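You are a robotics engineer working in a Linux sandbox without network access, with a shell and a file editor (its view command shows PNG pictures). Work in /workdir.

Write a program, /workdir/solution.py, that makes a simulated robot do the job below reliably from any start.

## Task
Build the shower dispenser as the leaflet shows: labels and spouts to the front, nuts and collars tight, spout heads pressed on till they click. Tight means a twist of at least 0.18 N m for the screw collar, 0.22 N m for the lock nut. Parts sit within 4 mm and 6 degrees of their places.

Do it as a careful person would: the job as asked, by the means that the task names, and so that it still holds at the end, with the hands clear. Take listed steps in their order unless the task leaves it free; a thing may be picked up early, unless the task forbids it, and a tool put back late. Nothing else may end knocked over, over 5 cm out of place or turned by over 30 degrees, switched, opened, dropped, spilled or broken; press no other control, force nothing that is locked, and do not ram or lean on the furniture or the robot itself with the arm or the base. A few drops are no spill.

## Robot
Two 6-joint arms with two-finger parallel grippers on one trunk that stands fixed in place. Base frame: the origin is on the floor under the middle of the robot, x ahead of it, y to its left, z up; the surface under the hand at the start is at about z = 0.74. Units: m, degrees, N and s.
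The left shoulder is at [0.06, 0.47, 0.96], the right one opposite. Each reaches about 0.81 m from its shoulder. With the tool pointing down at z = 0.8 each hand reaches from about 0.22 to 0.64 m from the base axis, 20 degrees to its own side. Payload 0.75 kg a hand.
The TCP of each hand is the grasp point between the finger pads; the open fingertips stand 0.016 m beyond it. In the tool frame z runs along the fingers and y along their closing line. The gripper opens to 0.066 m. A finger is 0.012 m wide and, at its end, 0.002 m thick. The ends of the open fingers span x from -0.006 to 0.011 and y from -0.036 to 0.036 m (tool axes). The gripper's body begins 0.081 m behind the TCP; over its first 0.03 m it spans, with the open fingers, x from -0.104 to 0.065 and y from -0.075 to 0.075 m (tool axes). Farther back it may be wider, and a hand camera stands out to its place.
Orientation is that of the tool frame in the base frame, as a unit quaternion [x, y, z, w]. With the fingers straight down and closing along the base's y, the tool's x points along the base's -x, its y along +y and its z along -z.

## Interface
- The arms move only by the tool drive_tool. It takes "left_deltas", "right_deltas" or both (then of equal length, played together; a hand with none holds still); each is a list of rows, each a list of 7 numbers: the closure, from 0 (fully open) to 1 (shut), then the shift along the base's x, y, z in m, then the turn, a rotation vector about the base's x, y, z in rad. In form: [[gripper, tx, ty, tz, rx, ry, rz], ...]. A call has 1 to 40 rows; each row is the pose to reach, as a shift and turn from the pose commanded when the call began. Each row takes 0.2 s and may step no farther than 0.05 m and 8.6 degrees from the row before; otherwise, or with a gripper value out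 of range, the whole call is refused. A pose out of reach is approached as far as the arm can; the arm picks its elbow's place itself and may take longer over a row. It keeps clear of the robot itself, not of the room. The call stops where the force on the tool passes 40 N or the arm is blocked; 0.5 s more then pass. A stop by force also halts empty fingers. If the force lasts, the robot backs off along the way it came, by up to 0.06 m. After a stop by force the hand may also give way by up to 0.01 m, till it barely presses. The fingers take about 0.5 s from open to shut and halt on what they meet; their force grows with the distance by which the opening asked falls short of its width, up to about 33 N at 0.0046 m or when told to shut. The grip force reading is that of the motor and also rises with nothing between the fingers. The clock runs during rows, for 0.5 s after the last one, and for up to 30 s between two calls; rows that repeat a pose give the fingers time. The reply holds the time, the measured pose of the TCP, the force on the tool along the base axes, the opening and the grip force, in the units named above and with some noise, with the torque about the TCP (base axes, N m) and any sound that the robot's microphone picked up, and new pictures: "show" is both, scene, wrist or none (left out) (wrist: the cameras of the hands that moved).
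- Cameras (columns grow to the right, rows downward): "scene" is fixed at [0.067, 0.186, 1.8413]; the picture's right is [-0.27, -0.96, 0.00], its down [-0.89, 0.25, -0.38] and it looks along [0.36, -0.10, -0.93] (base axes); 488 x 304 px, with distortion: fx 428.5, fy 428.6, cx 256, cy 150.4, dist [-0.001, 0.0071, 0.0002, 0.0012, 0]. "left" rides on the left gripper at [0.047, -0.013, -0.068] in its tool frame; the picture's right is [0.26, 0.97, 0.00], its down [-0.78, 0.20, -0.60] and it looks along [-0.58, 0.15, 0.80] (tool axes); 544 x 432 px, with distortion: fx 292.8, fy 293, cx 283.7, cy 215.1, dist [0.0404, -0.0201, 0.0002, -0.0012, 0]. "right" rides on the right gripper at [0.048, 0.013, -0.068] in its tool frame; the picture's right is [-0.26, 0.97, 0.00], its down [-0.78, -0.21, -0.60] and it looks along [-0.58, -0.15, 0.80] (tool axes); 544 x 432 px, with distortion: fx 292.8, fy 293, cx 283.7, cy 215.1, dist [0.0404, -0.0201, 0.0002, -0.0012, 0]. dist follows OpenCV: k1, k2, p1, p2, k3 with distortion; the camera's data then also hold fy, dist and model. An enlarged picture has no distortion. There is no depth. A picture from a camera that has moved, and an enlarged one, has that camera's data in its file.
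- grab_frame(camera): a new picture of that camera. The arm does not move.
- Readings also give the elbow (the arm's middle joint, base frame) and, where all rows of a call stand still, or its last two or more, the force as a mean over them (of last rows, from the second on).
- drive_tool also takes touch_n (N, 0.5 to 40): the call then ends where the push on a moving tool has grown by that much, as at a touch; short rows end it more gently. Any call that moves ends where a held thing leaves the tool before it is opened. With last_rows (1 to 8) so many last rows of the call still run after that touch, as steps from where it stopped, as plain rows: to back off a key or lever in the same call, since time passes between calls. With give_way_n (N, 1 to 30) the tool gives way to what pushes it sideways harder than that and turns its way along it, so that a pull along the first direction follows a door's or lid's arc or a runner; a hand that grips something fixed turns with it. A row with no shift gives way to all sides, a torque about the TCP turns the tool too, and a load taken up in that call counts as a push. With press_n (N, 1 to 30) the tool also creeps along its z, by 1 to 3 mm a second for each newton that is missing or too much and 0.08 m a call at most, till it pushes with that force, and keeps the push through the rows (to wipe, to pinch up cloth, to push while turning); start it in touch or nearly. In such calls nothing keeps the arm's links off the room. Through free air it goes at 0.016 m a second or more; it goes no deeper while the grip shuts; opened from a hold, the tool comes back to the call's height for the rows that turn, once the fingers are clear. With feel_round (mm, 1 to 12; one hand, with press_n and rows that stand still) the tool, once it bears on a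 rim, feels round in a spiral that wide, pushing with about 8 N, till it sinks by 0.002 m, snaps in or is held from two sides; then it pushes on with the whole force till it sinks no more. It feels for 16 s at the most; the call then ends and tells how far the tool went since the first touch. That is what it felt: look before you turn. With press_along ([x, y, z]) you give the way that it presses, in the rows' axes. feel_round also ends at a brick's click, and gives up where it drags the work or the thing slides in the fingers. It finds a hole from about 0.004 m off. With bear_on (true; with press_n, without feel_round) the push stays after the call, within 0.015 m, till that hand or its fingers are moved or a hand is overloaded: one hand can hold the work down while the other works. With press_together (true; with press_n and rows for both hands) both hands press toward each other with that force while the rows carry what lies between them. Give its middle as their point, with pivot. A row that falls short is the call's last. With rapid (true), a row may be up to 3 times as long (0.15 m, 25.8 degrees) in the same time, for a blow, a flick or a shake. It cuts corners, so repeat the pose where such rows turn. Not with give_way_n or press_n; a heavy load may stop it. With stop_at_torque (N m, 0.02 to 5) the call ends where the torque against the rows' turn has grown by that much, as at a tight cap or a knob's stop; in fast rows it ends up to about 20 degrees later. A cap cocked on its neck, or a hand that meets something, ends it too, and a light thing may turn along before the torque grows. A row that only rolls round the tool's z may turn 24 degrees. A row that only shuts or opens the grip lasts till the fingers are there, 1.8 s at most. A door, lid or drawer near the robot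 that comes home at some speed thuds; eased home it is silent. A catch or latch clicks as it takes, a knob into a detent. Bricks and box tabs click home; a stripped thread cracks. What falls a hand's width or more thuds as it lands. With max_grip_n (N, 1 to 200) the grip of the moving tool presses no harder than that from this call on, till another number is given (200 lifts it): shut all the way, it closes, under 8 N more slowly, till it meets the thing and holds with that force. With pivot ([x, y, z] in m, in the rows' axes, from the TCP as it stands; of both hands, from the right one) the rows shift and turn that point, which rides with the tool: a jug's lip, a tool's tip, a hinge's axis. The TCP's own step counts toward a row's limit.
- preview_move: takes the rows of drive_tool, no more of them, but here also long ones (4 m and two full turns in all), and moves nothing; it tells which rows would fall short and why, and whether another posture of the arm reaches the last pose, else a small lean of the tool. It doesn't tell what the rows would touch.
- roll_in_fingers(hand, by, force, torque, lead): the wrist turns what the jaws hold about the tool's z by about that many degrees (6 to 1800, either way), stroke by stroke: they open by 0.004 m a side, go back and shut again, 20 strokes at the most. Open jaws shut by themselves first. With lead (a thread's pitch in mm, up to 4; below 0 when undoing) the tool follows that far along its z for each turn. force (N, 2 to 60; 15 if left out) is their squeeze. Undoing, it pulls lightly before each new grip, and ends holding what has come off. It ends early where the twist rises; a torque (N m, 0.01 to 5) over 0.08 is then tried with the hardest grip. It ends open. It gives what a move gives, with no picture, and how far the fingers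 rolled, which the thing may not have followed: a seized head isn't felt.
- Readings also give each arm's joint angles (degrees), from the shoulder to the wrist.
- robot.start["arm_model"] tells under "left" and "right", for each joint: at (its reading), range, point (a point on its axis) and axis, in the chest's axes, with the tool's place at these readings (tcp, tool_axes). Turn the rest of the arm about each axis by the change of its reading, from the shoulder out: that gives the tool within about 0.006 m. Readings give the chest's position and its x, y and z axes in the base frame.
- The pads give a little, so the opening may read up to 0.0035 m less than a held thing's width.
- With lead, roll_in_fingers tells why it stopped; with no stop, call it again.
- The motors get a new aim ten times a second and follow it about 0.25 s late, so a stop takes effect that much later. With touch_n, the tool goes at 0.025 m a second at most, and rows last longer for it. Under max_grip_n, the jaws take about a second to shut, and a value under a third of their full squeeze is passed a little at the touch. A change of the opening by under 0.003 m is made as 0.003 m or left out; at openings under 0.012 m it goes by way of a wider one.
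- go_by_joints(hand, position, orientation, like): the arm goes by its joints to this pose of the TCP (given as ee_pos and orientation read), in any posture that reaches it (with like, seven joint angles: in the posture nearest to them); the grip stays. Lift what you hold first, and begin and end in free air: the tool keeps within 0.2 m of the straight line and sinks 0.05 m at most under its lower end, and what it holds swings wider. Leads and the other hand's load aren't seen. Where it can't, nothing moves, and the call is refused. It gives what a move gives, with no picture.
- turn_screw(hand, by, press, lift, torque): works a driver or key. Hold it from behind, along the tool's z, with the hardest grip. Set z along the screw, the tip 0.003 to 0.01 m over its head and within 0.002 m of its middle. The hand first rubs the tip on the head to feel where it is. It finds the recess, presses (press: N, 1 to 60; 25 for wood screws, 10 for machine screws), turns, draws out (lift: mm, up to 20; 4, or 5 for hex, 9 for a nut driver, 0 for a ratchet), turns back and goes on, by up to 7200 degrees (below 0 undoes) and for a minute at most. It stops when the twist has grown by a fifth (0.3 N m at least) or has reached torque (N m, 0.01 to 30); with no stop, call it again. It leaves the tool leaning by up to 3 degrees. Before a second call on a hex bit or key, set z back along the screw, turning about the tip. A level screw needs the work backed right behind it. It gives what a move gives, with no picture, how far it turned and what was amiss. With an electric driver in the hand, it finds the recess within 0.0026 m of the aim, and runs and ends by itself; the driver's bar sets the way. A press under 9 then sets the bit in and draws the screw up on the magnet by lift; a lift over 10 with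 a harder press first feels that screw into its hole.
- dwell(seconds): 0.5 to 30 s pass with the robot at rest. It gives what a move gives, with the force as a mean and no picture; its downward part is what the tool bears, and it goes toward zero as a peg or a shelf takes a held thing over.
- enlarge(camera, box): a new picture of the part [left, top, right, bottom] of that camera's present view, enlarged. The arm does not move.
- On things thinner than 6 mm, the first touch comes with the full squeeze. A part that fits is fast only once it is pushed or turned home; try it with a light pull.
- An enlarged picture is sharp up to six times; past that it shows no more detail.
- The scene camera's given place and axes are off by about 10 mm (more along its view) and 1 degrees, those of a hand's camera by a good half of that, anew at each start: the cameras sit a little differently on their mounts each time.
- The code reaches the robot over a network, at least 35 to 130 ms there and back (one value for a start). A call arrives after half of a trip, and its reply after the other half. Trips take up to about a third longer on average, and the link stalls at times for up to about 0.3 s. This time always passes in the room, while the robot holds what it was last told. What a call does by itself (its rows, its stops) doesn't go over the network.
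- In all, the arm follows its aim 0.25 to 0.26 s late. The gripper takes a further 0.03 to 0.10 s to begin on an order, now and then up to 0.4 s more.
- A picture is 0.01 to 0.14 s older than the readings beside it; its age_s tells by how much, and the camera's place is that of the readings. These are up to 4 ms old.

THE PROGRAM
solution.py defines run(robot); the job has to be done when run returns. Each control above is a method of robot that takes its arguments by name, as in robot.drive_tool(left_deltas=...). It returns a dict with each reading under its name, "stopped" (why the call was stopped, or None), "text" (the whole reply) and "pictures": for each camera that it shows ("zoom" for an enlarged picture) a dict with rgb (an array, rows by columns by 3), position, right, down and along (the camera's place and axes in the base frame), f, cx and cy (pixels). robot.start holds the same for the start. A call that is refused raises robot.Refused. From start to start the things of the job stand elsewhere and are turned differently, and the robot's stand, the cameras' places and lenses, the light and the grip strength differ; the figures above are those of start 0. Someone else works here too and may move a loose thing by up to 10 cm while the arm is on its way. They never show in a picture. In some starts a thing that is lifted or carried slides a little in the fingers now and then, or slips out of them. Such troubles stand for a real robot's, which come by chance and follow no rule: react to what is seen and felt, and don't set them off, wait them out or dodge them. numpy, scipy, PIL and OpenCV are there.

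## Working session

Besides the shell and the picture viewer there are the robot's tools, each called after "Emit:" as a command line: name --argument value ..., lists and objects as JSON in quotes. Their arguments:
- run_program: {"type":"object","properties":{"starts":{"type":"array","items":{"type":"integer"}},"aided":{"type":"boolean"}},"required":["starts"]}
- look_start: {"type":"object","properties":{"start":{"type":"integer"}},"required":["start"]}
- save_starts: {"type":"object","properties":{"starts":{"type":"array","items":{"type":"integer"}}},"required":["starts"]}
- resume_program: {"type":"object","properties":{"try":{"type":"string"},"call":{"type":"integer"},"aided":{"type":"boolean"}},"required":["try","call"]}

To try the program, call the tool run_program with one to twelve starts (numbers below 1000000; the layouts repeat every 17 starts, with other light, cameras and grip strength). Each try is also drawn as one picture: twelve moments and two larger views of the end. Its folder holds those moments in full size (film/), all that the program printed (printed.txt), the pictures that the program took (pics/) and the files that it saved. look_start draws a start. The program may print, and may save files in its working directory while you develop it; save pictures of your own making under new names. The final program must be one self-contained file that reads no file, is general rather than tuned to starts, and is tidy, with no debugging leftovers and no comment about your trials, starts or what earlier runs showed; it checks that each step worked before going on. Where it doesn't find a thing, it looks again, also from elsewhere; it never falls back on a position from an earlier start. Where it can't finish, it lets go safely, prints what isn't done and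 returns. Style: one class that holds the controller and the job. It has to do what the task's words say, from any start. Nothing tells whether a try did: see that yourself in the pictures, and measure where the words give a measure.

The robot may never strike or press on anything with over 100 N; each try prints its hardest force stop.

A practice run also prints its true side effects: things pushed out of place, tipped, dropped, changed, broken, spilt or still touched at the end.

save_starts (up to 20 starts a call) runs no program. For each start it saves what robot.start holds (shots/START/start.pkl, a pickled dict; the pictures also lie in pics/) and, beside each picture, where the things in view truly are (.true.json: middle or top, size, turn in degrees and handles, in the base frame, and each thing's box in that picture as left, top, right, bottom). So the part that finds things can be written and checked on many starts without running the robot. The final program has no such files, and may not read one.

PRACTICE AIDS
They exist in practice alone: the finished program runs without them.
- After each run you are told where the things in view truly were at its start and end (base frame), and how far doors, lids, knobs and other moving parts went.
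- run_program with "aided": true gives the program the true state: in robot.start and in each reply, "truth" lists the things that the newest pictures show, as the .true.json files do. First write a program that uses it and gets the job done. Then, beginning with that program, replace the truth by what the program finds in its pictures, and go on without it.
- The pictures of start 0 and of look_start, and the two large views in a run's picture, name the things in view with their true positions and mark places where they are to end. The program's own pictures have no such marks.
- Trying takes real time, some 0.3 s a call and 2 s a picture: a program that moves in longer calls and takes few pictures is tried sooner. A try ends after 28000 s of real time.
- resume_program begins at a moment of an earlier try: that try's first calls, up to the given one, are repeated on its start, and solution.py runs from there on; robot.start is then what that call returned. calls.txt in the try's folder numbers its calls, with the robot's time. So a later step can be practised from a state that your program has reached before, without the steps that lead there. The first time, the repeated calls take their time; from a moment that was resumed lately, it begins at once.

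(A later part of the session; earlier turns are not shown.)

Emit:
run_program --starts '[3,20,105,224]' --aided true

```text
start 3: the program ran to its end; ended at 307 s after 168 calls; force stops 0; side effects: none; picture: runs/049_start3/film.png
truly, at the start (base frame, m): shampoo flask middle [0.548, 0.217, 0.805], turned -81.0 degrees; shampoo sign middle [0.483, 0.18, 0.761], turned -86.0 degrees; pump insert middle [0.606, -0.324, 0.824], turned -86.0 degrees; conditioner flask middle [0.661, -0.129, 0.805], turned -84.0 degrees; conditioner sign middle [0.473, 0.319, 0.761], turned -86.0 degrees; pump insert middle [0.61, -0.384, 0.824], turned -86.0 degrees; body wash flask middle [0.637, 0.058, 0.805], turned 18.0 degrees; body wash sign middle [0.478, 0.249, 0.761], turned -86.0 degrees; pump insert middle [0.615, -0.444, 0.824], turned -86.0 degrees; locking yoke middle [0.331, -0.107, 0.754], turned -93.0 degrees; drip pan middle [0.407, 0.247, 0.749], turned -90.0 degrees; drip grid middle [0.334, 0.237, 0.754], turned -86.0 degrees; screw collar middle [0.597, -0.19, 0.749], turned -100.0 degrees; spout head middle [0.423, -0.308, 0.751], turned -94.0 degrees; screw collar middle [0.528, -0.319, 0.749], turned 123.0 degrees; spout head middle [0.473, -0.388, 0.751], turned -175.0 degrees
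truly, at the end (base frame, m): shampoo flask middle [0.548, 0.217, 0.805], turned -81.0 degrees; shampoo sign middle [0.483, 0.18, 0.761], turned -86.0 degrees; conditioner flask middle [0.661, -0.129, 0.805], turned -84.0 degrees; conditioner sign middle [0.473, 0.319, 0.761], turned -86.0 degrees; pump insert middle [0.61, -0.384, 0.824], turned -86.0 degrees; body wash flask middle [0.637, 0.058, 0.805], turned 18.0 degrees; body wash sign middle [0.478, 0.249, 0.761], turned -86.0 degrees; pump insert middle [0.615, -0.444, 0.824], turned -86.0 degrees; locking yoke middle [0.331, -0.107, 0.754], turned -93.0 degrees; drip pan middle [0.458, -0.07, 0.755], turned 91.0 degrees; drip grid middle [0.334, 0.237, 0.754], turned -86.0 degrees; screw collar middle [0.393, -0.368, 0.749], turned -4.0 degrees; spout head middle [0.423, -0.308, 0.751], turned -94.0 degrees; screw collar middle [0.528, -0.319, 0.749], turned 123.0 degrees; spout head middle [0.473, -0.388, 0.751], turned -175.0 degrees; screw collar middle [0.525, -0.402, 0.749], turned -85.0 degrees

start 20: the program ran to its end; ended at 283 s after 150 calls; force stops 0; side effects: none; picture: runs/049_start20/film.png
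truly, at the start (base frame, m): shampoo flask middle [0.548, 0.217, 0.805], turned -81.0 degrees; shampoo sign middle [0.483, 0.18, 0.761], turned -86.0 degrees; pump insert middle [0.606, -0.324, 0.824], turned -86.0 degrees; conditioner flask middle [0.661, -0.129, 0.805], turned -84.0 degrees; conditioner sign middle [0.473, 0.319, 0.761], turned -86.0 degrees; pump insert middle [0.61, -0.384, 0.824], turned -86.0 degrees; body wash flask middle [0.637, 0.058, 0.805], turned 18.0 degrees; body wash sign middle [0.478, 0.249, 0.761], turned -86.0 degrees; pump insert middle [0.615, -0.444, 0.824], turned -86.0 degrees; locking yoke middle [0.331, -0.107, 0.754], turned -93.0 degrees; drip pan middle [0.407, 0.247, 0.749], turned -90.0 degrees; drip grid middle [0.334, 0.237, 0.754], turned -86.0 degrees; screw collar middle [0.597, -0.19, 0.749], turned -100.0 degrees; spout head middle [0.423, -0.308, 0.751], turned -94.0 degrees; screw collar middle [0.528, -0.319, 0.749], turned 123.0 degrees; spout head middle [0.473, -0.388, 0.751], turned -175.0 degrees
truly, at the end (base frame, m): pump insert middle [0.606, -0.324, 0.824], turned -86.0 degrees; conditioner flask middle [0.661, -0.129, 0.805], turned -84.0 degrees; pump insert middle [0.61, -0.384, 0.824], turned -86.0 degrees; body wash flask middle [0.637, 0.058, 0.805], turned 18.0 degrees; pump insert middle [0.615, -0.444, 0.824], turned -86.0 degrees; locking yoke middle [0.331, -0.107, 0.754], turned -93.0 degrees; drip pan middle [0.459, -0.07, 0.755], turned 90.0 degrees; drip grid middle [0.334, 0.237, 0.754], turned -86.0 degrees; screw collar middle [0.4, -0.361, 0.749], turned -20.0 degrees; spout head middle [0.423, -0.308, 0.751], turned -94.0 degrees; screw collar middle [0.528, -0.319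, 0.749], turned 123.0 degrees; spout head middle [0.473, -0.388, 0.751], turned -175.0 degrees; screw collar middle [0.525, -0.402, 0.749], turned -85.0 degrees; spout head middle [0.46, -0.499, 0.751], turned -29.0 degrees; lock nut middle [0.314, -0.308, 0.749], turned -80.0 degrees; lock nut middle [0.315, -0.383, 0.749], turned -89.0 degrees

start 105: the program ran to its end; ended at 368 s after 172 calls; force stops 0; side effects: none; picture: runs/049_start105/film.png
truly, at the start (base frame, m): shampoo flask middle [0.548, 0.217, 0.805], turned -81.0 degrees; shampoo sign middle [0.483, 0.18, 0.761], turned -86.0 degrees; pump insert middle [0.606, -0.324, 0.824], turned -86.0 degrees; conditioner flask middle [0.661, -0.129, 0.805], turned -84.0 degrees; conditioner sign middle [0.473, 0.319, 0.761], turned -86.0 degrees; pump insert middle [0.61, -0.384, 0.824], turned -86.0 degrees; body wash flask middle [0.637, 0.058, 0.805], turned 18.0 degrees; body wash sign middle [0.478, 0.249, 0.761], turned -86.0 degrees; pump insert middle [0.615, -0.444, 0.824], turned -86.0 degrees; locking yoke middle [0.331, -0.107, 0.754], turned -93.0 degrees; drip pan middle [0.407, 0.247, 0.749], turned -90.0 degrees; drip grid middle [0.334, 0.237, 0.754], turned -86.0 degrees; screw collar middle [0.597, -0.19, 0.749], turned -100.0 degrees; spout head middle [0.423, -0.308, 0.751], turned -94.0 degrees; screw collar middle [0.528, -0.319, 0.749], turned 123.0 degrees; spout head middle [0.473, -0.388, 0.751], turned -175.0 degrees
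truly, at the end (base frame, m): shampoo flask middle [0.548, 0.217, 0.805], turned -81.0 degrees; shampoo sign middle [0.483, 0.18, 0.761], turned -86.0 degrees; pump insert middle [0.606, -0.324, 0.824], turned -86.0 degrees; conditioner flask middle [0.661, -0.129, 0.805], turned -84.0 degrees; conditioner sign middle [0.473, 0.319, 0.761], turned -86.0 degrees; pump insert middle [0.61, -0.384, 0.824], turned -86.0 degrees; body wash sign middle [0.478, 0.249, 0.761], turned -86.0 degrees; pump insert middle [0.615, -0.444, 0.824], turned -86.0 degrees; locking yoke middle [0.331, -0.107, 0.754], turned -93.0 degrees; drip pan middle [0.458, -0.069, 0.755], turned 90.0 degrees; drip grid middle [0.334, 0.237, 0.754], turned -86.0 degrees; screw collar middle [0.421, -0.357, 0.749], turned -26.0 degrees; spout head middle [0.423, -0.308, 0.751], turned -94.0 degrees; spout head middle [0.46, -0.499, 0.751], turned -29.0 degrees; lock nut middle [0.314, -0.308, 0.749], turned -80.0 degrees; lock nut middle [0.315, -0.383, 0.749], turned -89.0 degrees

start 224: the program ran to its end; ended at 301 s after 158 calls; force stops 0; side effects: none; picture: runs/049_start224/film.png
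truly, at the start (base frame, m): shampoo flask middle [0.548, 0.217, 0.805], turned -81.0 degrees; shampoo sign middle [0.483, 0.18, 0.761], turned -86.0 degrees; pump insert middle [0.606, -0.324, 0.824], turned -86.0 degrees; conditioner flask middle [0.661, -0.129, 0.805], turned -84.0 degrees; conditioner sign middle [0.473, 0.319, 0.761], turned -86.0 degrees; pump insert middle [0.61, -0.384, 0.824], turned -86.0 degrees; body wash flask middle [0.637, 0.058, 0.805], turned 18.0 degrees; body wash sign middle [0.478, 0.249, 0.761], turned -86.0 degrees; pump insert middle [0.615, -0.444, 0.824], turned -86.0 degrees; locking yoke middle [0.331, -0.107, 0.754], turned -93.0 degrees; drip pan middle [0.407, 0.247, 0.749], turned -90.0 degrees; drip grid middle [0.334, 0.237, 0.754], turned -86.0 degrees; screw collar middle [0.597, -0.19, 0.749], turned -100.0 degrees; spout head middle [0.423, -0.308, 0.751], turned -94.0 degrees; screw collar middle [0.528, -0.319, 0.749], turned 123.0 degrees; spout head middle [0.473, -0.388, 0.751], turned -175.0 degrees
truly, at the end (base frame, m): shampoo flask middle [0.548, 0.217, 0.805], turned -81.0 degrees; pump insert middle [0.606, -0.324, 0.824], turned -86.0 degrees; conditioner flask middle [0.661, -0.129, 0.805], turned -84.0 degrees; conditioner sign middle [0.473, 0.319, 0.761], turned -86.0 degrees; pump insert middle [0.61, -0.384, 0.824], turned -86.0 degrees; body wash flask middle [0.637, 0.058, 0.805], turned 18.0 degrees; pump insert middle [0.615, -0.444, 0.824], turned -86.0 degrees; locking yoke middle [0.331, -0.107, 0.754], turned -93.0 degrees; drip pan middle [0.459, -0.07, 0.755], turned 90.0 degrees; screw collar middle [0.406, -0.355, 0.749], turned -29.0 degrees; spout head middle [0.423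, -0.308, 0.751], turned -94.0 degrees; screw collar middle [0.528, -0.319, 0.749], turned 123.0 degrees; spout head middle [0.473, -0.388, 0.751], turned -175.0 degrees; screw collar middle [0.525, -0.402, 0.749], turned -85.0 degrees; spout head middle [0.46, -0.499, 0.751], turned -29.0 degrees; lock nut middle [0.314, -0.308, 0.749], turned -80.0 degrees
```

```bash
cd /workdir; for s in 3 20 105 224; do echo == $s; sed -n '/MARK c00/,/CARRY drip/p' runs/049_start$s/log.txt | cut -c1-170; done
```

```text
== 3
== MARK c00 110 real 383 cpu 110 sim 180
CARRY screw collar r g34 lean4 az150>150 c13.2 span 0.05 to [-147.37 -298.57    0.  ]
   fingers {'right': (42, 0.0418, 0.1)}
  fit#1 screw collar rest share 0.68 [-0.09 -0.44  0.34 -0.    0.   -0.  ] true-est [-0.9 -3.4 -0.8] yaw -2 tilt 0 
   115 glide z45.1 miss [ 1.37 -0.62 -0.4 ] rot [ 0.09 -0.23 -0.13] Fz 2.5 
  fit#2 screw collar rest share 0.66 [ 0.07 -0.2   0.28 -0.   -0.    0.  ] true-est [-1.  -3.2 -1.1] yaw -2 tilt 0 
   117 glide z17.9 miss [-1.08  0.46 -0.31] rot [ 0.03 -0.14  0.09] Fz 4.0 
   fingers {'right': (0, 0.0338, 30.5)}
   119 glide z12.9 miss [-0.  -0.1 -1.7] rot [-0.05  0.03  0.1 ] Fz -5.4 
  fit#3 screw collar held share 0.53 [-0.57 -0.89 -0.17 -0.44 -0.69 -0.  ] tilt 0.8 true-est [-1.  -2.6 -1.2] yaw -2 tilt 4
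  fit#4 screw collar held share 0.50 [ 0.   -0.16 -0.05  0.04 -0.09 -0.  ] tilt 0.3 true-est [-2.  -3.6 -1. ] yaw -3 tilt 4
   124 glide z3.0 miss [-1.08  0.39  0.47] rot [0.06 0.37 0.03] Fz 3.0 
   125 glide z3.0 miss [-0.64  0.43  0.03] rot [0.   0.2  0.16] Fz 2.4 
   126 glide z3.0 miss [-1.17  0.06 -0.71] rot [-0.06  0.11  0.23] Fz -5.7 
   127 glide z3.0 miss [ 0.63 -0.16  0.9 ] rot [ 0.14 -0.16 -0.12] Fz -5.1 
   128 glide* z-3.0 miss [2.1  0.11 4.76] rot [ 0.1  -0.53 -0.01] Fz 9.9 
   129 glide* z-5.0 miss [2.64 0.61 6.29] rot [ 0.08 -0.44  0.07] Fz 16.7 
  TAP 1 stuck 1.3 at [ 0.63 -2.63 -0.44 -0.08  0.07] true-est [-3.  -3.1 -0.4] yaw -2 tilt 3
 INSERTED screw collar taps 1
   fingers {'right': (42, 0.0422, 0.0)}
   131 glide z44.6 miss [ 0.62 -0.14  0.67] rot [-0.04 -0.15 -0.03] Fz -4.0 
   132 glide z84.6 miss [-1.33  1.35  0.9 ] rot [0.07 0.03 0.28] Fz -6.1 
  fit#5 screw collar rest share 0.85 [ 1.8   0.39  0.32  0.    0.   -0.  ] true-est [-1.2 -2.9 -0.5] yaw -3 tilt 0 
 RESULT screw collar [ 0.4  -1.8   0.32  0.    0.   -0.  ] true-est [-1.2 -2.9 -0.5] yaw -3 tilt 0
== MARK c01 133 real 424 cpu 112 sim 251
CARRY drip pan l g2 lean-30 az270>90 c2.5 span  to [-80.1  -0.    6. ]
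== 20
== MARK c00 110 real 354 cpu 109 sim 172
CARRY screw collar r g34 lean4 az150>330 c13.2 span 0.05 to [-138.03 -291.56    0.  ]
   fingers {'right': (42, 0.0419, 0.1)}
  fit#1 screw collar rest share 0.58 [ 0.14  0.17  0.45 -0.    0.   -0.  ] true-est [-1.3 -3.8 -1.2] yaw -2 tilt 0 
   115 glide z45.5 miss [-0.81 -1.14 -0.76] rot [-0.3  -0.01 -0.45] Fz 1.7 
  fit#2 screw collar rest share 0.56 [ 0.1  -0.21  0.29 -0.    0.   -0.  ] true-est [-1.4 -3.6 -1.5] yaw -2 tilt 0 
   117 glide z18.3 miss [ 0.28  0.3  -0.77] rot [-0.06  0.01 -0.38] Fz 2.1 
   fingers {'right': (0, 0.0336, 33.1)}
   119 glide z13.3 miss [0.92 0.63 0.8 ] rot [-0.04 -0.15  0.21] Fz -4.7 
  fit#3 screw collar held share 0.58 [-0.7  -1.72  0.28 -0.17 -2.98 -0.25] tilt 2.8 true-est [-1.7 -3.4 -0.6] yaw -2 tilt 3
  fit#4 screw collar held share 0.44 [-0.15  0.04 -0.07 -0.03 -0.17 -0.  ] tilt 0.3 true-est [-3.  -2.9 -0. ] yaw -2 tilt 4
   124 glide z3.0 miss [-0.22 -0.4  -0.76] rot [-0.15  0.   -0.06] Fz 3.2 
   125 glide* z-3.0 miss [0.62 0.21 4.46] rot [ 0.19 -0.2   0.28] Fz 14.5 
  TAP 1 stuck 1.5 at [  -0.39    0.52   -0.38    0.21 -179.72] true-est [-2.6 -2.7 -0.6] yaw -2 tilt 4
 INSERTED screw collar taps 1
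   fingers {'right': (42, 0.0422, 0.0)}
   127 glide z45.3 miss [-0.35 -0.48 -1.09] rot [ 0.27  0.01 -0.02] Fz -6.5 
   128 glide z83.6 miss [-1.21  0.05 -0.12] rot [0.19 0.05 0.13] Fz -4.8 
  fit#5 screw collar rest share 0.58 [ 0.09  0.5   1.26  0.    0.   -0.  ] true-est [-2.1 -3.  -1.4] yaw -1 tilt 0 
 RESULT screw collar [ -0.5   -0.07   1.26   0.    -0.   180.  ] true-est [-2.1 -3.  -1.4] yaw -1 tilt 0
== MARK c01 129 real 398 cpu 111 sim 240
CARRY drip pan l g2 lean-30 az270>90 c2.5 span  to [-80.1   0.    6. ]
== 105
== MARK c00 117 real 403 cpu 106 sim 239
CARRY screw collar r g34 lean4 az150>210 c13.3 span 0.05 to [-117.43 -287.17    0.  ]
   fingers {'right': (42, 0.042, 0.1)}
  fit#1 screw collar rest share 0.59 [-0.07 -0.27  0.55  0.    0.   -0.  ] true-est [-1.3 -3.4 -1.2] yaw -2 tilt 0 
   122 glide z45.5 miss [ 0.62 -1.04  1.19] rot [ 0.01 -0.22 -0.35] Fz 3.3 
  fit#2 screw collar rest share 0.54 [ 0.27 -0.24  0.38 -0.    0.   -0.  ] true-est [-1.6 -3.2 -1.6] yaw -2 tilt 0 
   124 glide z18.3 miss [-1.07 -1.41 -0.44] rot [-0.11 -0.02 -0.17] Fz 2.6 
   125 glide z18.3 miss [ 0.22 -0.67 -0.23] rot [-0.05 -0.14 -0.13] Fz 2.8 
   fingers {'right': (0, 0.0338, 22.0)}
   127 glide z13.4 miss [2.56 0.75 1.18] rot [ 0.09 -0.53  0.22] Fz -4.1 
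  fit#3 screw collar held share 0.66 [ 0.1  -0.92  0.48 -0.26 -0.25 -0.  ] tilt 0.7 true-est [-1.5 -2.7 -1.2] yaw -2 tilt 1
  fit#4 screw collar held share 0.65 [-0.05 -0.1  -0.25 -0.02 -0.17 -0.  ] tilt 0.1 true-est [-3.  -3.1 -1.2] yaw -2 tilt 1
   132 glide z3.0 miss [ 0.21  0.52 -0.17] rot [-0.08  0.17  0.  ] Fz 2.9 
   133 glide* z-3.0 miss [1.01 0.28 3.97] rot [ 0.02 -0.34  0.09] Fz 13.3 
  TAP 1 stuck 1.0 at [ 1.03  0.16 -0.2  -0.3  60.09] true-est [-2.8 -3.1 -1.1] yaw -2 tilt 1
 INSERTED screw collar taps 1
   fingers {'right': (42, 0.042, 0.1)}
   135 glide z44.5 miss [ 1.45  0.34 -0.73] rot [ 0.08 -0.11  0.08] Fz -5.8 
   136 glide z83.2 miss [-0.32 -0.76 -0.85] rot [0.12 0.04 0.15] Fz -6.1 
  fit#5 screw collar rest share 0.66 [0.59 0.78 1.06 0.   0.   0.  ] true-est [-2.4 -3.6 -1.2] yaw -2 tilt 0 
 RESULT screw collar [ 0.68  0.7   1.06  0.    0.   60.  ] true-est [-2.4 -3.6 -1.2] yaw -2 tilt 0
== MARK c01 137 real 439 cpu 108 sim 308
CARRY drip pan l g2 lean-30 az270>90 c2.5 span  to [-80.1   0.    6. ]
== 224
== MARK c00 110 real 375 cpu 109 sim 183
CARRY screw collar r g34 lean4 az150>135 c13.3 span 0.05 to [-131.33 -285.72    0.  ]
   fingers {'right': (42, 0.0422, 0.1)}
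  fit#1 screw collar rest share 0.53 [ 0.16 -0.07  0.56  0.    0.   -0.  ] true-est [-1.5 -3.9 -1. ] yaw -2 tilt 0 
   115 glide z45.3 miss [-1.12  0.51 -1.08] rot [-0.27  0.01 -0.23] Fz 2.4 
  fit#2 screw collar rest share 0.57 [ 0.02 -0.71  0.46  0.    0.   -0.  ] true-est [-1.5 -3.2 -1.5] yaw -2 tilt 0 
   117 glide z18.3 miss [-0.08 -0.43 -0.64] rot [-0.22 -0.04 -0.33] Fz 2.7 
   fingers {'right': (0, 0.0337, 33.0)}
   119 glide z13.3 miss [-0.38 -0.37 -2.77] rot [-0.26  0.12  0.02] Fz -6.2 
  fit#3 screw collar held share 0.56 [-0.19 -0.11  0.06 -0.03 -0.89 -0.  ] tilt 0.9 true-est [-2.3 -2.9 -0.8] yaw -2 tilt 2
  fit#4 screw collar held share 0.39 [-0.39  0.13 -0.29  0.01 -0.31 -0.  ] tilt 0.3 true-est [-3.4 -3.5 -1.4] yaw -2 tilt 5
   124 glide z3.0 miss [0.52 0.72 1.29] rot [ 0.18  0.12 -0.24] Fz 3.3 
   125 glide z3.0 miss [-0.2   0.81 -0.04] rot [0.18 0.07 0.19] Fz 3.8 
   126 glide z3.0 miss [-0.3   0.65 -0.14] rot [0.12 0.07 0.28] Fz -4.9 
   127 glide z3.0 miss [ 0.06 -0.79 -0.13] rot [0.13 0.07 0.02] Fz -5.7 
   128 glide* z-3.0 miss [ 0.52 -0.63  5.49] rot [ 0.12 -0.16  0.04] Fz 15.5 
   129 glide* z-5.0 miss [1.55 0.2  6.99] rot [ 0.26 -0.4  -0.13] Fz 16.2 
  TAP 1 stuck 2.0 at [  0.47  -1.49  -0.3   -0.37 -15.13] true-est [-4.3 -3.8 -1.1] yaw -2 tilt 4
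 INSERTED screw collar taps 1
   fingers {'right': (42, 0.0422, 0.0)}
   131 glide z43.3 miss [-0.49 -0.01 -0.13] rot [0.14 0.08 0.64] Fz -4.5 
   132 glide z82.5 miss [-0.85 -0.55 -0.51] rot [0.19 0.08 0.04] Fz -4.4 
  fit#5 screw collar rest share 0.64 [-0.33  0.19  0.94  0.    0.    0.  ] true-est [-2.5 -2.8 -1.1] yaw -3 tilt 0 
 RESULT screw collar [  0.13   0.36   0.94   0.     0.   -15.  ] true-est [-2.5 -2.8 -1.1] yaw -3 tilt 0
== MARK c01 133 real 418 cpu 112 sim 255
CARRY drip pan l g2 lean-30 az270>90 c2.5 span  to [-80.1   0.    6. ]
```

```bash
cd /workdir; grep -n "Starting over\|CARRY spout\|RESULT spout" runs/048_start219/log.txt | cut -c1-170;  n=$(grep -n "Starting over: the spout" runs/048_start219/log.txt | head -1 | cut -d: -f1); grep -n "TAP\|CARRY\|held" runs/048_start219/log.txt | awk -F: -v n=$n '$1>n-260 && $1<=n' | cut -c1-150 | tail -70
```

```text
412:Starting over: the lock nut is not where it was.
788:CARRY spout head r g27 lean50 az24>24 c6.2 span  to [  0.   72.  160.3]
1011:Starting over: the spout head does not go into its place.
1026:CARRY spout head r g27 lean50 az24>24 c9.4 span  to [  0.   72.  160.3]
1258:Starting over: the spout head does not go into its place.
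1272:CARRY spout head r g27 lean50 az24>24 c12.4 span  to [  0.   72.  160.3]
1303: RESULT spout head [-1.4   1.2  -0.54  0.    0.   -0.64] true-est [-173.6 -268.1 -158.3] yaw 0 tilt 0
1305:CARRY spout head r g27 lean-40 az204>204 c3.6 span  to [  0.    0.  160.3]
1329: RESULT spout head [-0.58  0.5  -0.54  0.    0.    0.17] true-est [1.  0.8 0.7] yaw 0 tilt 1
1331:CARRY spout head r g27 lean20 az0>0 c1.7 span  to [  0.  -72.  160.3]
1355: RESULT spout head [-0.95  1.05 -0.46  0.    0.    0.18] true-est [1.8 0.3 0.7] yaw 0 tilt 0
754:  TAP 1 stuck 1.2 at [  0.77   1.29   0.55  -0.06 -14.95] true-est [ 0.8  1.2 -0.6] yaw 5 tilt 0
788:CARRY spout head r g27 lean50 az24>24 c6.2 span  to [  0.   72.  160.3]
797:  fit#118 spout head held share 0.59 [-0.23 -1.07  0.45 -0.13 -0.84  0.1 ] tilt 1.3 true-est [-115.6  102.8  -13.8] yaw 8 tilt 0
798:  fit#119 spout head held share 0.58 [-0.21  0.01 -0.06  0.01 -0.06  0.06] tilt 0.1 true-est [-175.  -267.  -181.3] yaw 0 tilt 0
801:  TAP 1 stuck 6.6 at [ 1.27  0.34  0.44 -0.65  0.21] true-est [-176.1 -266.9 -169.9] yaw 0 tilt 0
803:  fit#120 spout head held share 0.63 [-2.84 -0.07  1.09 -0.06 -1.75 -1.9 ] tilt 1.7 true-est [-172.1 -266.  -175.8] yaw 2 tilt 0
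807:  TAP 2 stuck 7.6 at [ 0.87  1.95  0.99 -0.62  0.35] true-est [-175.8 -268.4 -170.9] yaw 0 tilt 0
809:  fit#121 spout head held share 0.62 [-0.11 -0.04  0.05 -0.01  0.18  0.09] tilt 0.2 true-est [-174.5 -266.2 -176.7] yaw 0 tilt 0
816:  TAP 3 stuck 7.6 at [ 1.87  0.2   0.7  -0.5   0.17] true-est [-176.8 -266.7 -171. ] yaw 0 tilt 0
818:  fit#122 spout head held share 0.63 [-0.07  0.01 -0.   -0.01 -0.02 -0.09] tilt 0.3 true-est [-175.  -266.2 -178.6] yaw 0 tilt 0
823:  TAP 4 stuck 7.7 at [ 2.97  3.75  0.72 -1.11  0.22] true-est [-177.8 -270.3 -170.9] yaw 0 tilt 0
825:  fit#123 spout head held share 0.64 [-0.03 -0.02  0.02  0.01  0.21 -0.04] tilt 0.0 true-est [-176.  -268.1 -178.2] yaw 0 tilt 0
832:  TAP 5 stuck 7.7 at [ 0.09  2.62  0.86 -0.85 -0.02] true-est [-174.9 -269.2 -171. ] yaw 0 tilt 0
834:  fit#124 spout head held share 0.57 [ 0.07  0.03 -0.02 -0.02 -0.15 -0.04] tilt 0.2 true-est [-173.  -267.5 -174.2] yaw 0 tilt 0
838:  TAP 6 stuck 7.7 at [ 3.5   2.2   0.78 -1.38  0.1 ] true-est [-178.3 -268.7 -170.8] yaw 0 tilt 0
840:  fit#125 spout head held share 0.65 [ 0.09  0.09 -0.04  0.01 -0.02 -0.06] tilt 0.1 true-est [-176.5 -266.4 -176.3] yaw 0 tilt 0
847:  TAP 7 stuck 7.4 at [ 1.49  2.49  0.7  -0.67 -0.12] true-est [-176.4 -269.1 -170.7] yaw 0 tilt 0
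849:  fit#126 spout head held share 0.62 [-0.01 -0.1   0.03  0.02  0.2   0.07] tilt 0.2 true-est [-174.3 -268.2 -175.9] yaw 0 tilt 0
853:  TAP 8 stuck 7.5 at [ 1.28 -0.06  0.92 -1.1   0.54] true-est [-176.1 -266.3 -170.7] yaw 0 tilt 0
855:  fit#127 spout head held share 0.64 [-0.11  0.02  0.01 -0.04 -0.05 -0.09] tilt 0.3 true-est [-173.  -265.4 -178.7] yaw 0 tilt 0
862:  TAP 9 stuck 7.2 at [ 2.01  2.08  0.85 -0.45  0.65] true-est [-176.9 -268.5 -170.5] yaw 0 tilt 0
864:  fit#128 spout head held share 0.62 [-0.09 -0.03  0.   -0.01 -0.02 -0.16] tilt 0.2 true-est [-176.9 -266.1 -176.5] yaw 0 tilt 0
869:  TAP 10 stuck 7.7 at [-0.56  4.    0.75 -1.12  0.79] true-est [-174.3 -270.4 -170.9] yaw 0 tilt 0
871:  fit#129 spout head held share 0.65 [-0.01  0.01  0.01  0.02  0.12 -0.03] tilt 0.1 true-est [-174.  -267.7 -177.4] yaw 0 tilt 0
876:  TAP 11 stuck 7.4 at [ 1.92 -0.06  0.72 -0.98 -0.03] true-est [-176.7 -266.5 -170.6] yaw 0 tilt 0
878:  fit#130 spout head held share 0.66 [ 0.15  0.1  -0.05  0.   -0.14  0.04] tilt 0.4 true-est [-175.7 -265.6 -175.9] yaw 0 tilt 0
881:  TAP 12 stuck 13.7 at [ 2.79  5.03  1.09 -0.52 -0.27] true-est [-177.7 -271.6 -177. ] yaw 0 tilt 0
883:  fit#131 spout head held share 0.57 [ 0.   -0.07 -0.   -0.    0.15  0.14] tilt 0.2 true-est [-176.5 -269.5 -186.2] yaw 0 tilt 0
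888:  TAP 13 stuck 7.3 at [ 0.65 -0.42  0.73 -0.72 -0.54] true-est [-175.5 -266.3 -170.6] yaw 0 tilt 0
890:  fit#132 spout head held share 0.66 [0.11 0.06 0.01 0.02 0.07 0.17] tilt 0.4 true-est [-173.9 -266.  -177.2] yaw 0 tilt 0
894:  TAP 14 stuck 7.6 at [ 2.99  0.84  0.42 -0.37  0.13] true-est [-177.9 -267.4 -171. ] yaw 0 tilt 0
896:  fit#133 spout head held share 0.58 [-0.1  -0.06 -0.   -0.03 -0.04 -0.06] tilt 0.7 true-est [-177.8 -267.  -181.5] yaw 0 tilt 0
901:  TAP 15 stuck 7.7 at [ 1.69  2.51  0.89 -1.05  0.47] true-est [-176.5 -268.9 -170.9] yaw 0 tilt 0
903:  fit#134 spout head held share 0.66 [-0.03 -0.02  0.02  0.01  0.01 -0.06] tilt 0.1 true-est [-174.8 -266.1 -176.6] yaw 0 tilt 0
909:  TAP 16 stuck 7.6 at [ 0.16  2.49  0.39 -0.95  0.64] true-est [-175.  -269.  -170.8] yaw 0 tilt 0
911:  fit#135 spout head held share 0.66 [-0.02  0.04  0.   -0.   -0.04 -0.01] tilt 0.2 true-est [-175.4 -265.2 -176.8] yaw 0 tilt 0
916:  TAP 17 stuck 7.6 at [ 1.07  2.91  0.5  -0.86  0.01] true-est [-175.9 -269.5 -170.9] yaw 0 tilt 0
918:  fit#136 spout head held share 0.66 [ 0.02 -0.01  0.    0.    0.03  0.09] tilt 0.2 true-est [-176.1 -267.2 -175.7] yaw 0 tilt 0
922:  TAP 18 stuck 7.6 at [ 0.69  3.13  0.79 -1.19  0.07] true-est [-175.5 -269.7 -170.8] yaw 0 tilt 0
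924:  fit#137 spout head held share 0.60 [ 0.1   0.04 -0.    0.04  0.14  0.16] tilt 0.1 true-est [-174.7 -267.3 -172.7] yaw 0 tilt 0
928:  TAP 19 stuck 7.4 at [ 2.39  0.33  0.62 -0.7  -0.11] true-est [-177.3 -267.  -170.7] yaw 0 tilt 0
930:  fit#138 spout head held share 0.63 [ 0.01 -0.07  0.01 -0.    0.08  0.08] tilt 0.4 true-est [-176.1 -265.8 -173.1] yaw 0 tilt 0
935:  TAP 20 stuck 7.6 at [ 0.73  2.98  0.54 -0.74  0.38] true-est [-175.6 -269.5 -170.9] yaw 0 tilt 0
937:  fit#139 spout head held share 0.65 [-0.12  0.02 -0.01 -0.05 -0.13 -0.1 ] tilt 0.1 true-est [-173.6 -268.7 -176.6] yaw 0 tilt 0
941:  TAP 21 stuck 7.6 at [ 1.33  0.4   0.64 -1.2   0.67] true-est [-176.1 -266.8 -170.8] yaw 0 tilt 0
943:  fit#140 spout head held share 0.66 [ 0.07  0.01  0.01  0.02  0.03 -0.11] tilt 0.1 true-est [-174.2 -265.4 -175.1] yaw 0 tilt 0
947:  TAP 22 stuck 7.5 at [ 2.9   1.88  0.9  -0.71  0.43] true-est [-177.8 -268.3 -170.8] yaw 0 tilt 0
949:  fit#141 spout head held share 0.66 [-0.16 -0.02  0.01 -0.01  0.06 -0.18] tilt 0.1 true-est [-177.3 -266.6 -176.9] yaw 0 tilt 0
953:  TAP 23 stuck 7.4 at [-0.6   3.55  0.83 -0.73  0.27] true-est [-174.3 -270.  -170.7] yaw 0 tilt 0
955:  fit#142 spout head held share 0.64 [ 0.1   0.04 -0.02  0.01 -0.05  0.05] tilt 0.2 true-est [-174.2 -268.3 -178. ] yaw 0 tilt 0
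959:  TAP 24 stuck 7.3 at [ 2.2  -0.6   0.69 -1.01 -0.16] true-est [-177.  -266.  -170.5] yaw 0 tilt 0
961:  fit#143 spout head held share 0.65 [ 0.11  0.06 -0.04 -0.   -0.23 -0.02] tilt 0.2 true-est [-174.8 -265.5 -176.2] yaw 0 tilt 0
965:  TAP 25 stuck 7.6 at [ 2.98  4.31  0.65 -1.19 -0.01] true-est [-177.8 -270.9 -170.8] yaw 0 tilt 0
967:  fit#144 spout head held share 0.64 [-0.13 -0.12  0.03 -0.01  0.13 -0.16] tilt 0.3 true-est [-176.4 -269.2 -177.6] yaw 1 tilt 0
971:  TAP 26 stuck 7.6 at [ 0.4   1.66  0.82 -1.33 -0.04] true-est [-175.2 -268.2 -170.7] yaw 0 tilt 0
973:  fit#145 spout head held share 0.62 [-0.11 -0.03  0.05  0.01  0.24  0.05] tilt 0.1 true-est [-172.8 -267.1 -177.3] yaw 0 tilt 0
976:  TAP 27 stuck 7.8 at [ 2.59  1.43  0.71 -0.34  0.4 ] true-est [-177.5 -267.9 -171.2] yaw 0 tilt 0
978:  fit#146 spout head held share 0.56 [ 0.07  0.07 -0.04  0.   -0.01  0.25] tilt 0.8 true-est [-177.7 -267.2 -184.4] yaw 0 tilt 0
984:  TAP 28 stuck 7.3 at [-0.26  3.28  0.33 -0.63  0.56] true-est [-174.6 -269.8 -170.6] yaw 0 tilt 0
986:  fit#147 spout head held share 0.68 [ 0.06 -0.    0.01 -0.01 -0.12  0.05] tilt 0.2 true-est [-174.  -269.  -175.1] yaw 0 tilt 0
991:  TAP 29 stuck 7.6 at [ 1.42  0.22  0.81 -1.17  0.24] true-est [-176.2 -266.7 -170.8] yaw 0 tilt 0
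993:  fit#148 spout head held share 0.59 [ 0.04 -0.02  0.02  0.03  0.18  0.1 ] tilt 0.3 true-est [-174.  -265.2 -172.8] yaw 0 tilt 0
997:  TAP 30 stuck 7.5 at [ 4.15  2.01  0.63 -0.83 -0.25] true-est [-179.  -268.7 -170.8] yaw 0 tilt 0
999:  fit#149 spout head held share 0.65 [-0.1   0.   -0.01 -0.02 -0.04 -0.11] tilt 0.1 true-est [-176.3 -268.4 -176.1] yaw 0 tilt 0
1003:  TAP 31 stuck 7.4 at [-1.4   2.68  0.56 -1.01  0.12] true-est [-173.4 -269.3 -170.6] yaw 0 tilt 0
1005:  fit#150 spout head held share 0.67 [ 0.11  0.08 -0.03  0.   -0.21 -0.03] tilt 0.3 true-est [-172.2 -266.9 -177.2] yaw 0 tilt 0
1009:  TAP 32 stuck 7.6 at [ 3.55  0.08  0.82 -1.05  0.37] true-est [-178.4 -266.5 -170.8] yaw 0 tilt 0
```

```bash
cd /workdir; sed -n '786,806p;1011,1050p;1258,1304p' runs/048_start219/log.txt | cut -c1-170; sed -n '1026,1258p' runs/048_start219/log.txt | grep TAP | awk '{print $4}' | tr '\n' ' '; grep "RESULT\|TAP" runs/048_start219/log.txt | sed -n '1,200p' | grep -B3 "RESULT \(pump\|screw\)" | cut -c1-150
```

```text
 RESULT screw collar [ -0.72   0.15   1.5    0.     0.   -15.  ] true-est [ 1.3  1.2 -1.6] yaw 7 tilt 0
== MARK c23 896 real 3595 cpu 229 sim 2085
CARRY spout head r g27 lean50 az24>24 c6.2 span  to [  0.   72.  160.3]
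   fingers {'right': (43, 0.042, 0.0)}
  fit#116 spout head rest share 0.59 [-0.93 -0.92  0.15  0.   -0.    0.6 ] true-est [-114.4  101.9   -0.8] yaw 8 tilt 0 
   900 glide z35.3 miss [-2.36  1.16  0.13] rot [0.03 0.29 0.21] Fz 5.4 
  fit#117 spout head rest share 0.58 [-0.1   0.15  0.08  0.    0.    0.05] true-est [-114.3  101.8   -0.8] yaw 8 tilt 0 
   902 glide z17.3 miss [-0.7   1.55  0.99] rot [0.15 0.14 0.24] Fz 5.2 
   903 glide z17.3 miss [ 0.8  -0.05  0.23] rot [-0.12 -0.21 -0.18] Fz 4.2 
   fingers {'right': (0, 0.0255, 32.9)}
   905 glide z14.3 miss [ 0.88 -0.07  0.82] rot [ 0.13 -0.4  -0.16] Fz -8.8 
  fit#118 spout head held share 0.59 [-0.23 -1.07  0.45 -0.13 -0.84  0.1 ] tilt 1.3 true-est [-115.6  102.8  -13.8] yaw 8 tilt 0
  fit#119 spout head held share 0.58 [-0.21  0.01 -0.06  0.01 -0.06  0.06] tilt 0.1 true-est [-175.  -267.  -181.3] yaw 0 tilt 0
   909 glide z173.8 miss [-0.38  0.01 -0.9 ] rot [-0.04  0.27 -0.03] Fz -1.1 
   910 glide* z162.9 miss [1.27 0.33 8.67] rot [ 0.44 -0.65  0.21] Fz 1.8 
  TAP 1 stuck 6.6 at [ 1.27  0.34  0.44 -0.65  0.21] true-est [-176.1 -266.9 -169.9] yaw 0 tilt 0
   911 glide* z176.6 miss [-0.54 -0.09  0.06] rot [0.05 0.09 0.17] Fz -0.3 
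  fit#120 spout head held share 0.63 [-2.84 -0.07  1.09 -0.06 -1.75 -1.9 ] tilt 1.7 true-est [-172.1 -266.  -175.8] yaw 2 tilt 0
   913 glide z176.6 miss [-0.19  0.62  0.39] rot [-0.12 -0.13  0.13] Fz -1.4 
   914 glide* z167.0 miss [ 0.75 -0.12  5.43] rot [ 0.38 -0.59  0.08] Fz 0.8 
   915 glide* z162.4 miss [ 1.36  1.5  10.23] rot [ 0.99 -0.62  0.1 ] Fz 3.7 
Starting over: the spout head does not go into its place.
   1089 glide z182.8 miss [-0.6  -0.89 -6.63] rot [-0.37  0.26  0.05] Fz -3.0 
  fit#151 spout head held share 0.60 [ 1.32 -0.04 -0.84  0.02  2.24  2.11] tilt 1.8 true-est [-115.6  100.5  -16.2] yaw 6 tilt 0
   1092 glide z5.1 miss [0.67 0.53 3.78] rot [ 0.07 -0.17  0.35] Fz 3.6 
   1093 glide z5.1 miss [0.25 0.48 2.53] rot [0.16 0.03 0.12] Fz 3.9 
   1094 glide z5.1 miss [-0.23  0.36  1.35] rot [0.24 0.11 0.06] Fz 4.7 
   1095 glide z5.1 miss [-0.41  0.46  1.24] rot [0.24 0.13 0.08] Fz 3.2 
   1096 glide* z-0.9 miss [1.32 0.45 3.71] rot [ 0.16 -0.61 -0.02] Fz 8.7 
  TAP 1 stuck 0.7 at [ -17.82 -485.94    0.1    -0.62   11.48] true-est [-116.5  100.4   -1.1] yaw 8 tilt 0
 INSERTED spout head taps 1
   fingers {'right': (35, 0.0354, 0.1)}
   1098 glide z35.4 miss [0.72 0.5  1.49] rot [-0.11 -0.45 -0.06] Fz -8.3 
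   1099 glide z61.9 miss [-0.32 -0.31 -0.36] rot [ 0.09 -0.03 -0.02] Fz -6.0 
 cand spout head ['0.42/0.74', '0.18/0.71', '0.00/0.24', '0.00/0.21'] [ 470.3  -383.51  740.18] 10 0
== MARK c24 1103 real 4198 cpu 243 sim 2348
CARRY spout head r g27 lean50 az24>24 c9.4 span  to [  0.   72.  160.3]
   fingers {'right': (43, 0.0436, 0.0)}
  fit#152 spout head rest share 0.55 [ 0.56  0.88  1.23  0.   -0.    0.12] true-est [-119.8   97.5    0.1] yaw 9 tilt 0 
   1108 glide z34.4 miss [-1.8   0.75 -1.19] rot [ 0.22  0.25 -0.07] Fz 5.9 
  fit#153 spout head rest share 0.54 [-0.81 -0.49  0.32 -0.    0.    0.19] true-est [-119.    98.    -0.2] yaw 9 tilt 0 
   1110 glide z16.7 miss [-0.2  -0.15  0.29] rot [-0.16  0.29 -0.14] Fz 5.7 
   fingers {'right': (0, 0.0255, 33.0)}
   1112 glide z13.7 miss [1.57 0.45 0.7 ] rot [-0.   -0.43  0.08] Fz -8.2 
  fit#154 spout head held share 0.61 [-1.71  0.65  0.72  0.11 -0.94  1.06] tilt 1.3 true-est [-118.8   98.3  -13.3] yaw 8 tilt 0
  fit#155 spout head held share 0.56 [-0.04  0.02 -0.12 -0.03 -0.07  0.07] tilt 0.0 true-est [-173.8 -265.7 -181.6] yaw 0 tilt 0
   1116 glide z173.8 miss [0.29 0.36 2.21] rot [ 0.37 -0.15  0.19] Fz 2.6 
   1117 glide z173.8 miss [0.92 0.11 1.63] rot [ 0.33 -0.02 -0.22] Fz -0.6 
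   1118 glide z173.8 miss [-0.16 -0.01  1.34] rot [-0.04 -0.05 -0.14] Fz -3.8 
   1119 glide z173.8 miss [-0.21 -0.22 -1.31] rot [ 0.02  0.26 -0.02] Fz -4.1 
   1120 glide* z162.5 miss [2.09 2.95 8.83] rot [ 0.66 -1.14  0.52] Fz 8.4 
  TAP 1 stuck 6.3 at [ 2.07  2.97  0.66 -1.14  0.52] true-est [-176.9 -269.4 -169.5] yaw 0 tilt 0
   1121 glide* z176.3 miss [0.57 0.93 1.02] rot [ 0.12 -0.23 -0.11] Fz 1.5 
  fit#156 spout head held share 0.47 [-0.17  0.    0.07  0.01  0.04  0.05] tilt 0.2 true-est [-175.4 -267.6 -175.9] yaw 0 tilt 0
   1123 glide z176.3 miss [-0.69  1.84 -0.75] rot [0.17 0.04 0.26] Fz -1.9 
   1124 glide z176.3 miss [ 0.16 -0.91  1.81] rot [-0.11  0.14 -0.21] Fz -1.0 
   1125 glide z176.3 miss [ 0.21 -0.11 -0.08] rot [ 0.02  0.07 -0.01] Fz -2.0 
   1126 glide* z166.2 miss [0.93 0.77 5.07] rot [ 0.26 -0.37  0.04] Fz 0.0 
   1127 glide* z162.0 miss [1.53 1.75 9.44] rot [ 0.49 -0.89  0.11] Fz 5.6 
  TAP 2 stuck 6.4 at [ 1.04  2.19  0.49 -0.89  0.36] true-est [-175.9 -268.7 -169.7] yaw 0 tilt 0
   1128 glide* z176.4 miss [1.16 0.35 0.75] rot [ 0.05 -0.23  0.07] Fz -0.4 
Starting over: the spout head does not go into its place.
  fit#187 spout head held share 0.59 [ 1.63  0.09 -0.98  0.03  1.91  1.95] tilt 1.9 true-est [-119.1   99.6  -11. ] yaw 8 tilt 0
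   1308 glide z3.2 miss [0.94 0.45 1.45] rot [-0.    0.06  0.07] Fz 4.6 
   1309 glide z3.2 miss [0.7  0.07 0.6 ] rot [-0.22 -0.03  0.19] Fz 4.3 
   1310 glide z3.2 miss [ 0.15 -0.12  0.3 ] rot [-0.19  0.06  0.09] Fz 2.3 
   1311 glide* z-2.8 miss [2.77 0.16 5.54] rot [ 0.47 -0.93 -0.09] Fz 13.1 
   1312 glide* z-4.8 miss [4.18 0.59 7.49] rot [ 0.57 -1.43 -0.06] Fz 14.0 
  TAP 1 stuck 2.5 at [ -10.98 -483.61    0.45   -1.48   10.28] true-est [-123.2   97.8   -0.7] yaw 10 tilt 0
 INSERTED spout head taps 1
   fingers {'right': (35, 0.0354, 0.1)}
   1314 glide z33.5 miss [ 0.35 -0.2   0.51] rot [ 0.24 -0.07  0.35] Fz -8.0 
   1315 glide z59.2 miss [ 0.15 -0.14  0.51] rot [ 0.19 -0.22  0.07] Fz -7.3 
 cand spout head ['0.46/0.76', '0.19/0.76', '0.00/0.23', '0.00/0.25'] [ 476.64 -381.89  740.57] 9 0
== MARK c25 1319 real 4683 cpu 263 sim 2616
CARRY spout head r g27 lean50 az24>24 c12.4 span  to [  0.   72.  160.3]
   fingers {'right': (43, 0.0433, 0.1)}
  fit#188 spout head rest share 0.57 [ 0.42  0.85  0.95 -0.   -0.    0.53] true-est [-126.    95.6   -0. ] yaw 10 tilt 0 
   1324 glide z34.5 miss [-2.02  1.12 -0.43] rot [-0.2   0.16  0.06] Fz 4.5 
  fit#189 spout head rest share 0.56 [-1.19 -0.53  0.38 -0.   -0.    0.19] true-est [-124.8   96.2   -0.4] yaw 10 tilt 0 
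   1326 glide z16.9 miss [-0.21 -0.28 -0.12] rot [ 0.15  0.2  -0.42] Fz 5.0 
   fingers {'right': (0, 0.0255, 33.3)}
   1328 glide z13.9 miss [ 1.58  0.04 -0.28] rot [-0.04 -0.43 -0.05] Fz -8.3 
  fit#190 spout head held share 0.56 [-0.58 -0.46  0.42  0.19 -1.07  0.02] tilt 1.4 true-est [-126.1   96.8  -12.2] yaw 10 tilt 0
  fit#191 spout head held share 0.51 [-0.24  0.06 -0.09  0.01 -0.58  0.27] tilt 0.2 true-est [-174.6 -265.3 -180.3] yaw 0 tilt 0
   1332 glide z173.8 miss [1.54 0.35 4.55] rot [ 0.66 -0.63 -0.18] Fz 3.1 
   1333 glide z173.8 miss [-0.19 -0.35 -2.13] rot [ 0.11  0.33 -0.01] Fz -1.2 
   1334 glide z173.8 miss [ 0.84 -0.37 -1.01] rot [ 0.05 -0.16 -0.06] Fz 2.6 
   1335 glide z173.8 miss [ 0.71 -0.42 -1.14] rot [ 0.02 -0.15 -0.04] Fz 1.4 
   1336 glide* z162.7 miss [1.74 1.43 8.86] rot [ 0.67 -0.77 -0.17] Fz 7.4 
  TAP 1 stuck 6.5 at [ 1.73  1.44  0.67 -0.76 -0.17] true-est [-176.6 -268.1 -169.8] yaw 0 tilt 0
   1337 glide* z176.5 miss [-0.59 -1.3  -5.28] rot [-0.31  0.38  0.01] Fz -1.3 
  fit#192 spout head held share 0.50 [-0.02  0.05 -0.03  0.02 -0.1   0.05] tilt 0.4 true-est [-174.4 -265.5 -169.8] yaw 0 tilt 0
   1339 glide z176.5 miss [-0.71 -0.8  -2.89] rot [-0.15  0.17 -0.17] Fz -1.8 
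   1340 glide z176.5 miss [-0.61 -0.54 -1.35] rot [-0.05  0.16 -0.21] Fz -0.8 
   1341 glide* z165.2 miss [-0.15  2.06  2.11] rot [ 0.41 -0.44  0.18] Fz 4.2 
   1342 glide* z162.0 miss [-0.42  1.88  4.17] rot [ 0.31 -0.39  0.24] Fz 5.8 
  TAP 2 stuck 1.2 at [-0.91  2.32  0.31 -0.39  0.49] true-est [-174.  -268.8 -164.6] yaw 0 tilt 0
 INSERTED spout head taps 2
   HEARD snap
   1344 glide* z160.3 miss [-1.39  0.14 -0.35] rot [-0.08  0.12 -0.09] Fz -1.6 
  fit#193 spout head held share 0.58 [-0.07  0.02  0.05 -0.01  0.01  0.06] tilt 0.2 true-est [-173.3 -267.1 -158.5] yaw 0 tilt 0
   fingers {'right': (35, 0.0354, 0.1)}
   1347 glide z193.6 miss [-0.07  0.69  0.33] rot [ 0.25  0.02 -0.26] Fz -1.2 
   1348 glide z220.7 miss [-0.65 -0.09 -0.67] rot [-0.23  0.16 -0.06] Fz -1.3 
  fit#194 spout head rest share 0.64 [-1.16  0.98 -0.54  0.    0.   -0.64] true-est [-173.6 -268.1 -158.3] yaw 0 tilt 0 
 RESULT spout head [-1.4   1.2  -0.54  0.    0.   -0.64] true-est [-173.6 -268.1 -158.3] yaw 0 tilt 0
== MARK c26 1349 real 4762 cpu 273 sim 2663
6.3 6.4 6.5 12.5 6.8 6.8 7.2 7.7 7.5 7.4 7.6 7.4 7.4 7.7 7.3 7.6 7.6 7.3 7.5 7.4 7.3 7.4 7.5 7.3 7.5 6.6 7.6 7.4 7.6 7.6 6.7 7.5   TAP 1 stuck 1.1 at [ -0.1    0.71   0.14  -0.01 -52.47] 
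 RESULT lock nut [ -0.84  -0.28   0.66   0.     0.   -52.5 ] 
  TAP 1 stuck -0.3 at [  0.71   0.3    0.2    0.02 -45.31] true-est [0.1 1.3 0.9] yaw -3 tilt 0
 RESULT pump insert [  0.23  -0.06  -0.47   0.     0.   -45.  ] true-est [0.5 1.4 1.1] yaw -3 tilt 0
  TAP 1 stuck 0.4 at [  2.6    0.7    0.29  -0.22 -45.34] true-est [-0.   0.9  0.2] yaw -3 tilt 0
 RESULT pump insert [ -0.34  -0.63  -0.28   0.     0.   -45.  ] true-est [1.5 1.  0.9] yaw -3 tilt 0
  TAP 1 stuck 0.3 at [  0.65   0.39   0.07  -0.03 -60.21] true-est [2.  2.1 0.3] yaw -3 tilt 1
 RESULT pump insert [  0.04   0.26   0.82   0.     0.   -60.  ] true-est [ 1.5  1.1 -0.2] yaw -3 tilt 0
  TAP 1 stuck 0.6 at [  -1.3     0.44   -0.23    0.11 -135.11] true-est [-0.1 -0.1 -0.8] yaw 6 tilt 1
 RESULT screw collar [  -1.22    0.28    0.53    0.      0.   -135.  ] true-est [ 0.1 -0.1 -0.7] yaw 6 tilt 0
  TAP 1 stuck 1.0 at [ -0.17  -0.58   0.14  -0.21 -97.61] true-est [ 0.9  2.  -1.3] yaw 5 tilt 0
 RESULT screw collar [ -0.72  -0.46   0.44   0.     0.   -97.5 ] true-est [ 0.4  1.8 -0.6] yaw -7 tilt 0
  TAP 1 stuck 0.6 at [  0.85   0.76  -0.15  -0.33 120.37] true-est [ 102.1 -132.    -0.7] yaw -3 tilt 0
 RESULT screw collar [  0.77   0.91   0.26   0.     0.   120.  ] true-est [ 102.2 -132.1   -0.4] yaw -2 tilt 0
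  TAP 1 stuck 1.4 at [ -0.3   -0.3    0.02   0.03 -97.41] true-est [ 0.4 73.7 -7.7] yaw -7 tilt 0
 RESULT screw collar [ -0.91  -0.58   1.2    0.     0.   -97.5 ] true-est [ 1.  74.  -1.4] yaw -7 tilt 0
  TAP 1 stuck 1.2 at [  0.77   1.29   0.55  -0.06 -14.95] true-est [ 0.8  1.2 -0.6] yaw 5 tilt 0
 RESULT screw collar [ -0.72   0.15   1.5    0.     0.   -15.  ] true-est [ 1.3  1.2 -1.6] yaw 7 tilt 0
```

```bash
cd /workdir; python an.py "[('048_219',[118,119,120,122,151,155,192,193])]" 4 1 3 70
```

```text
(no output)
```

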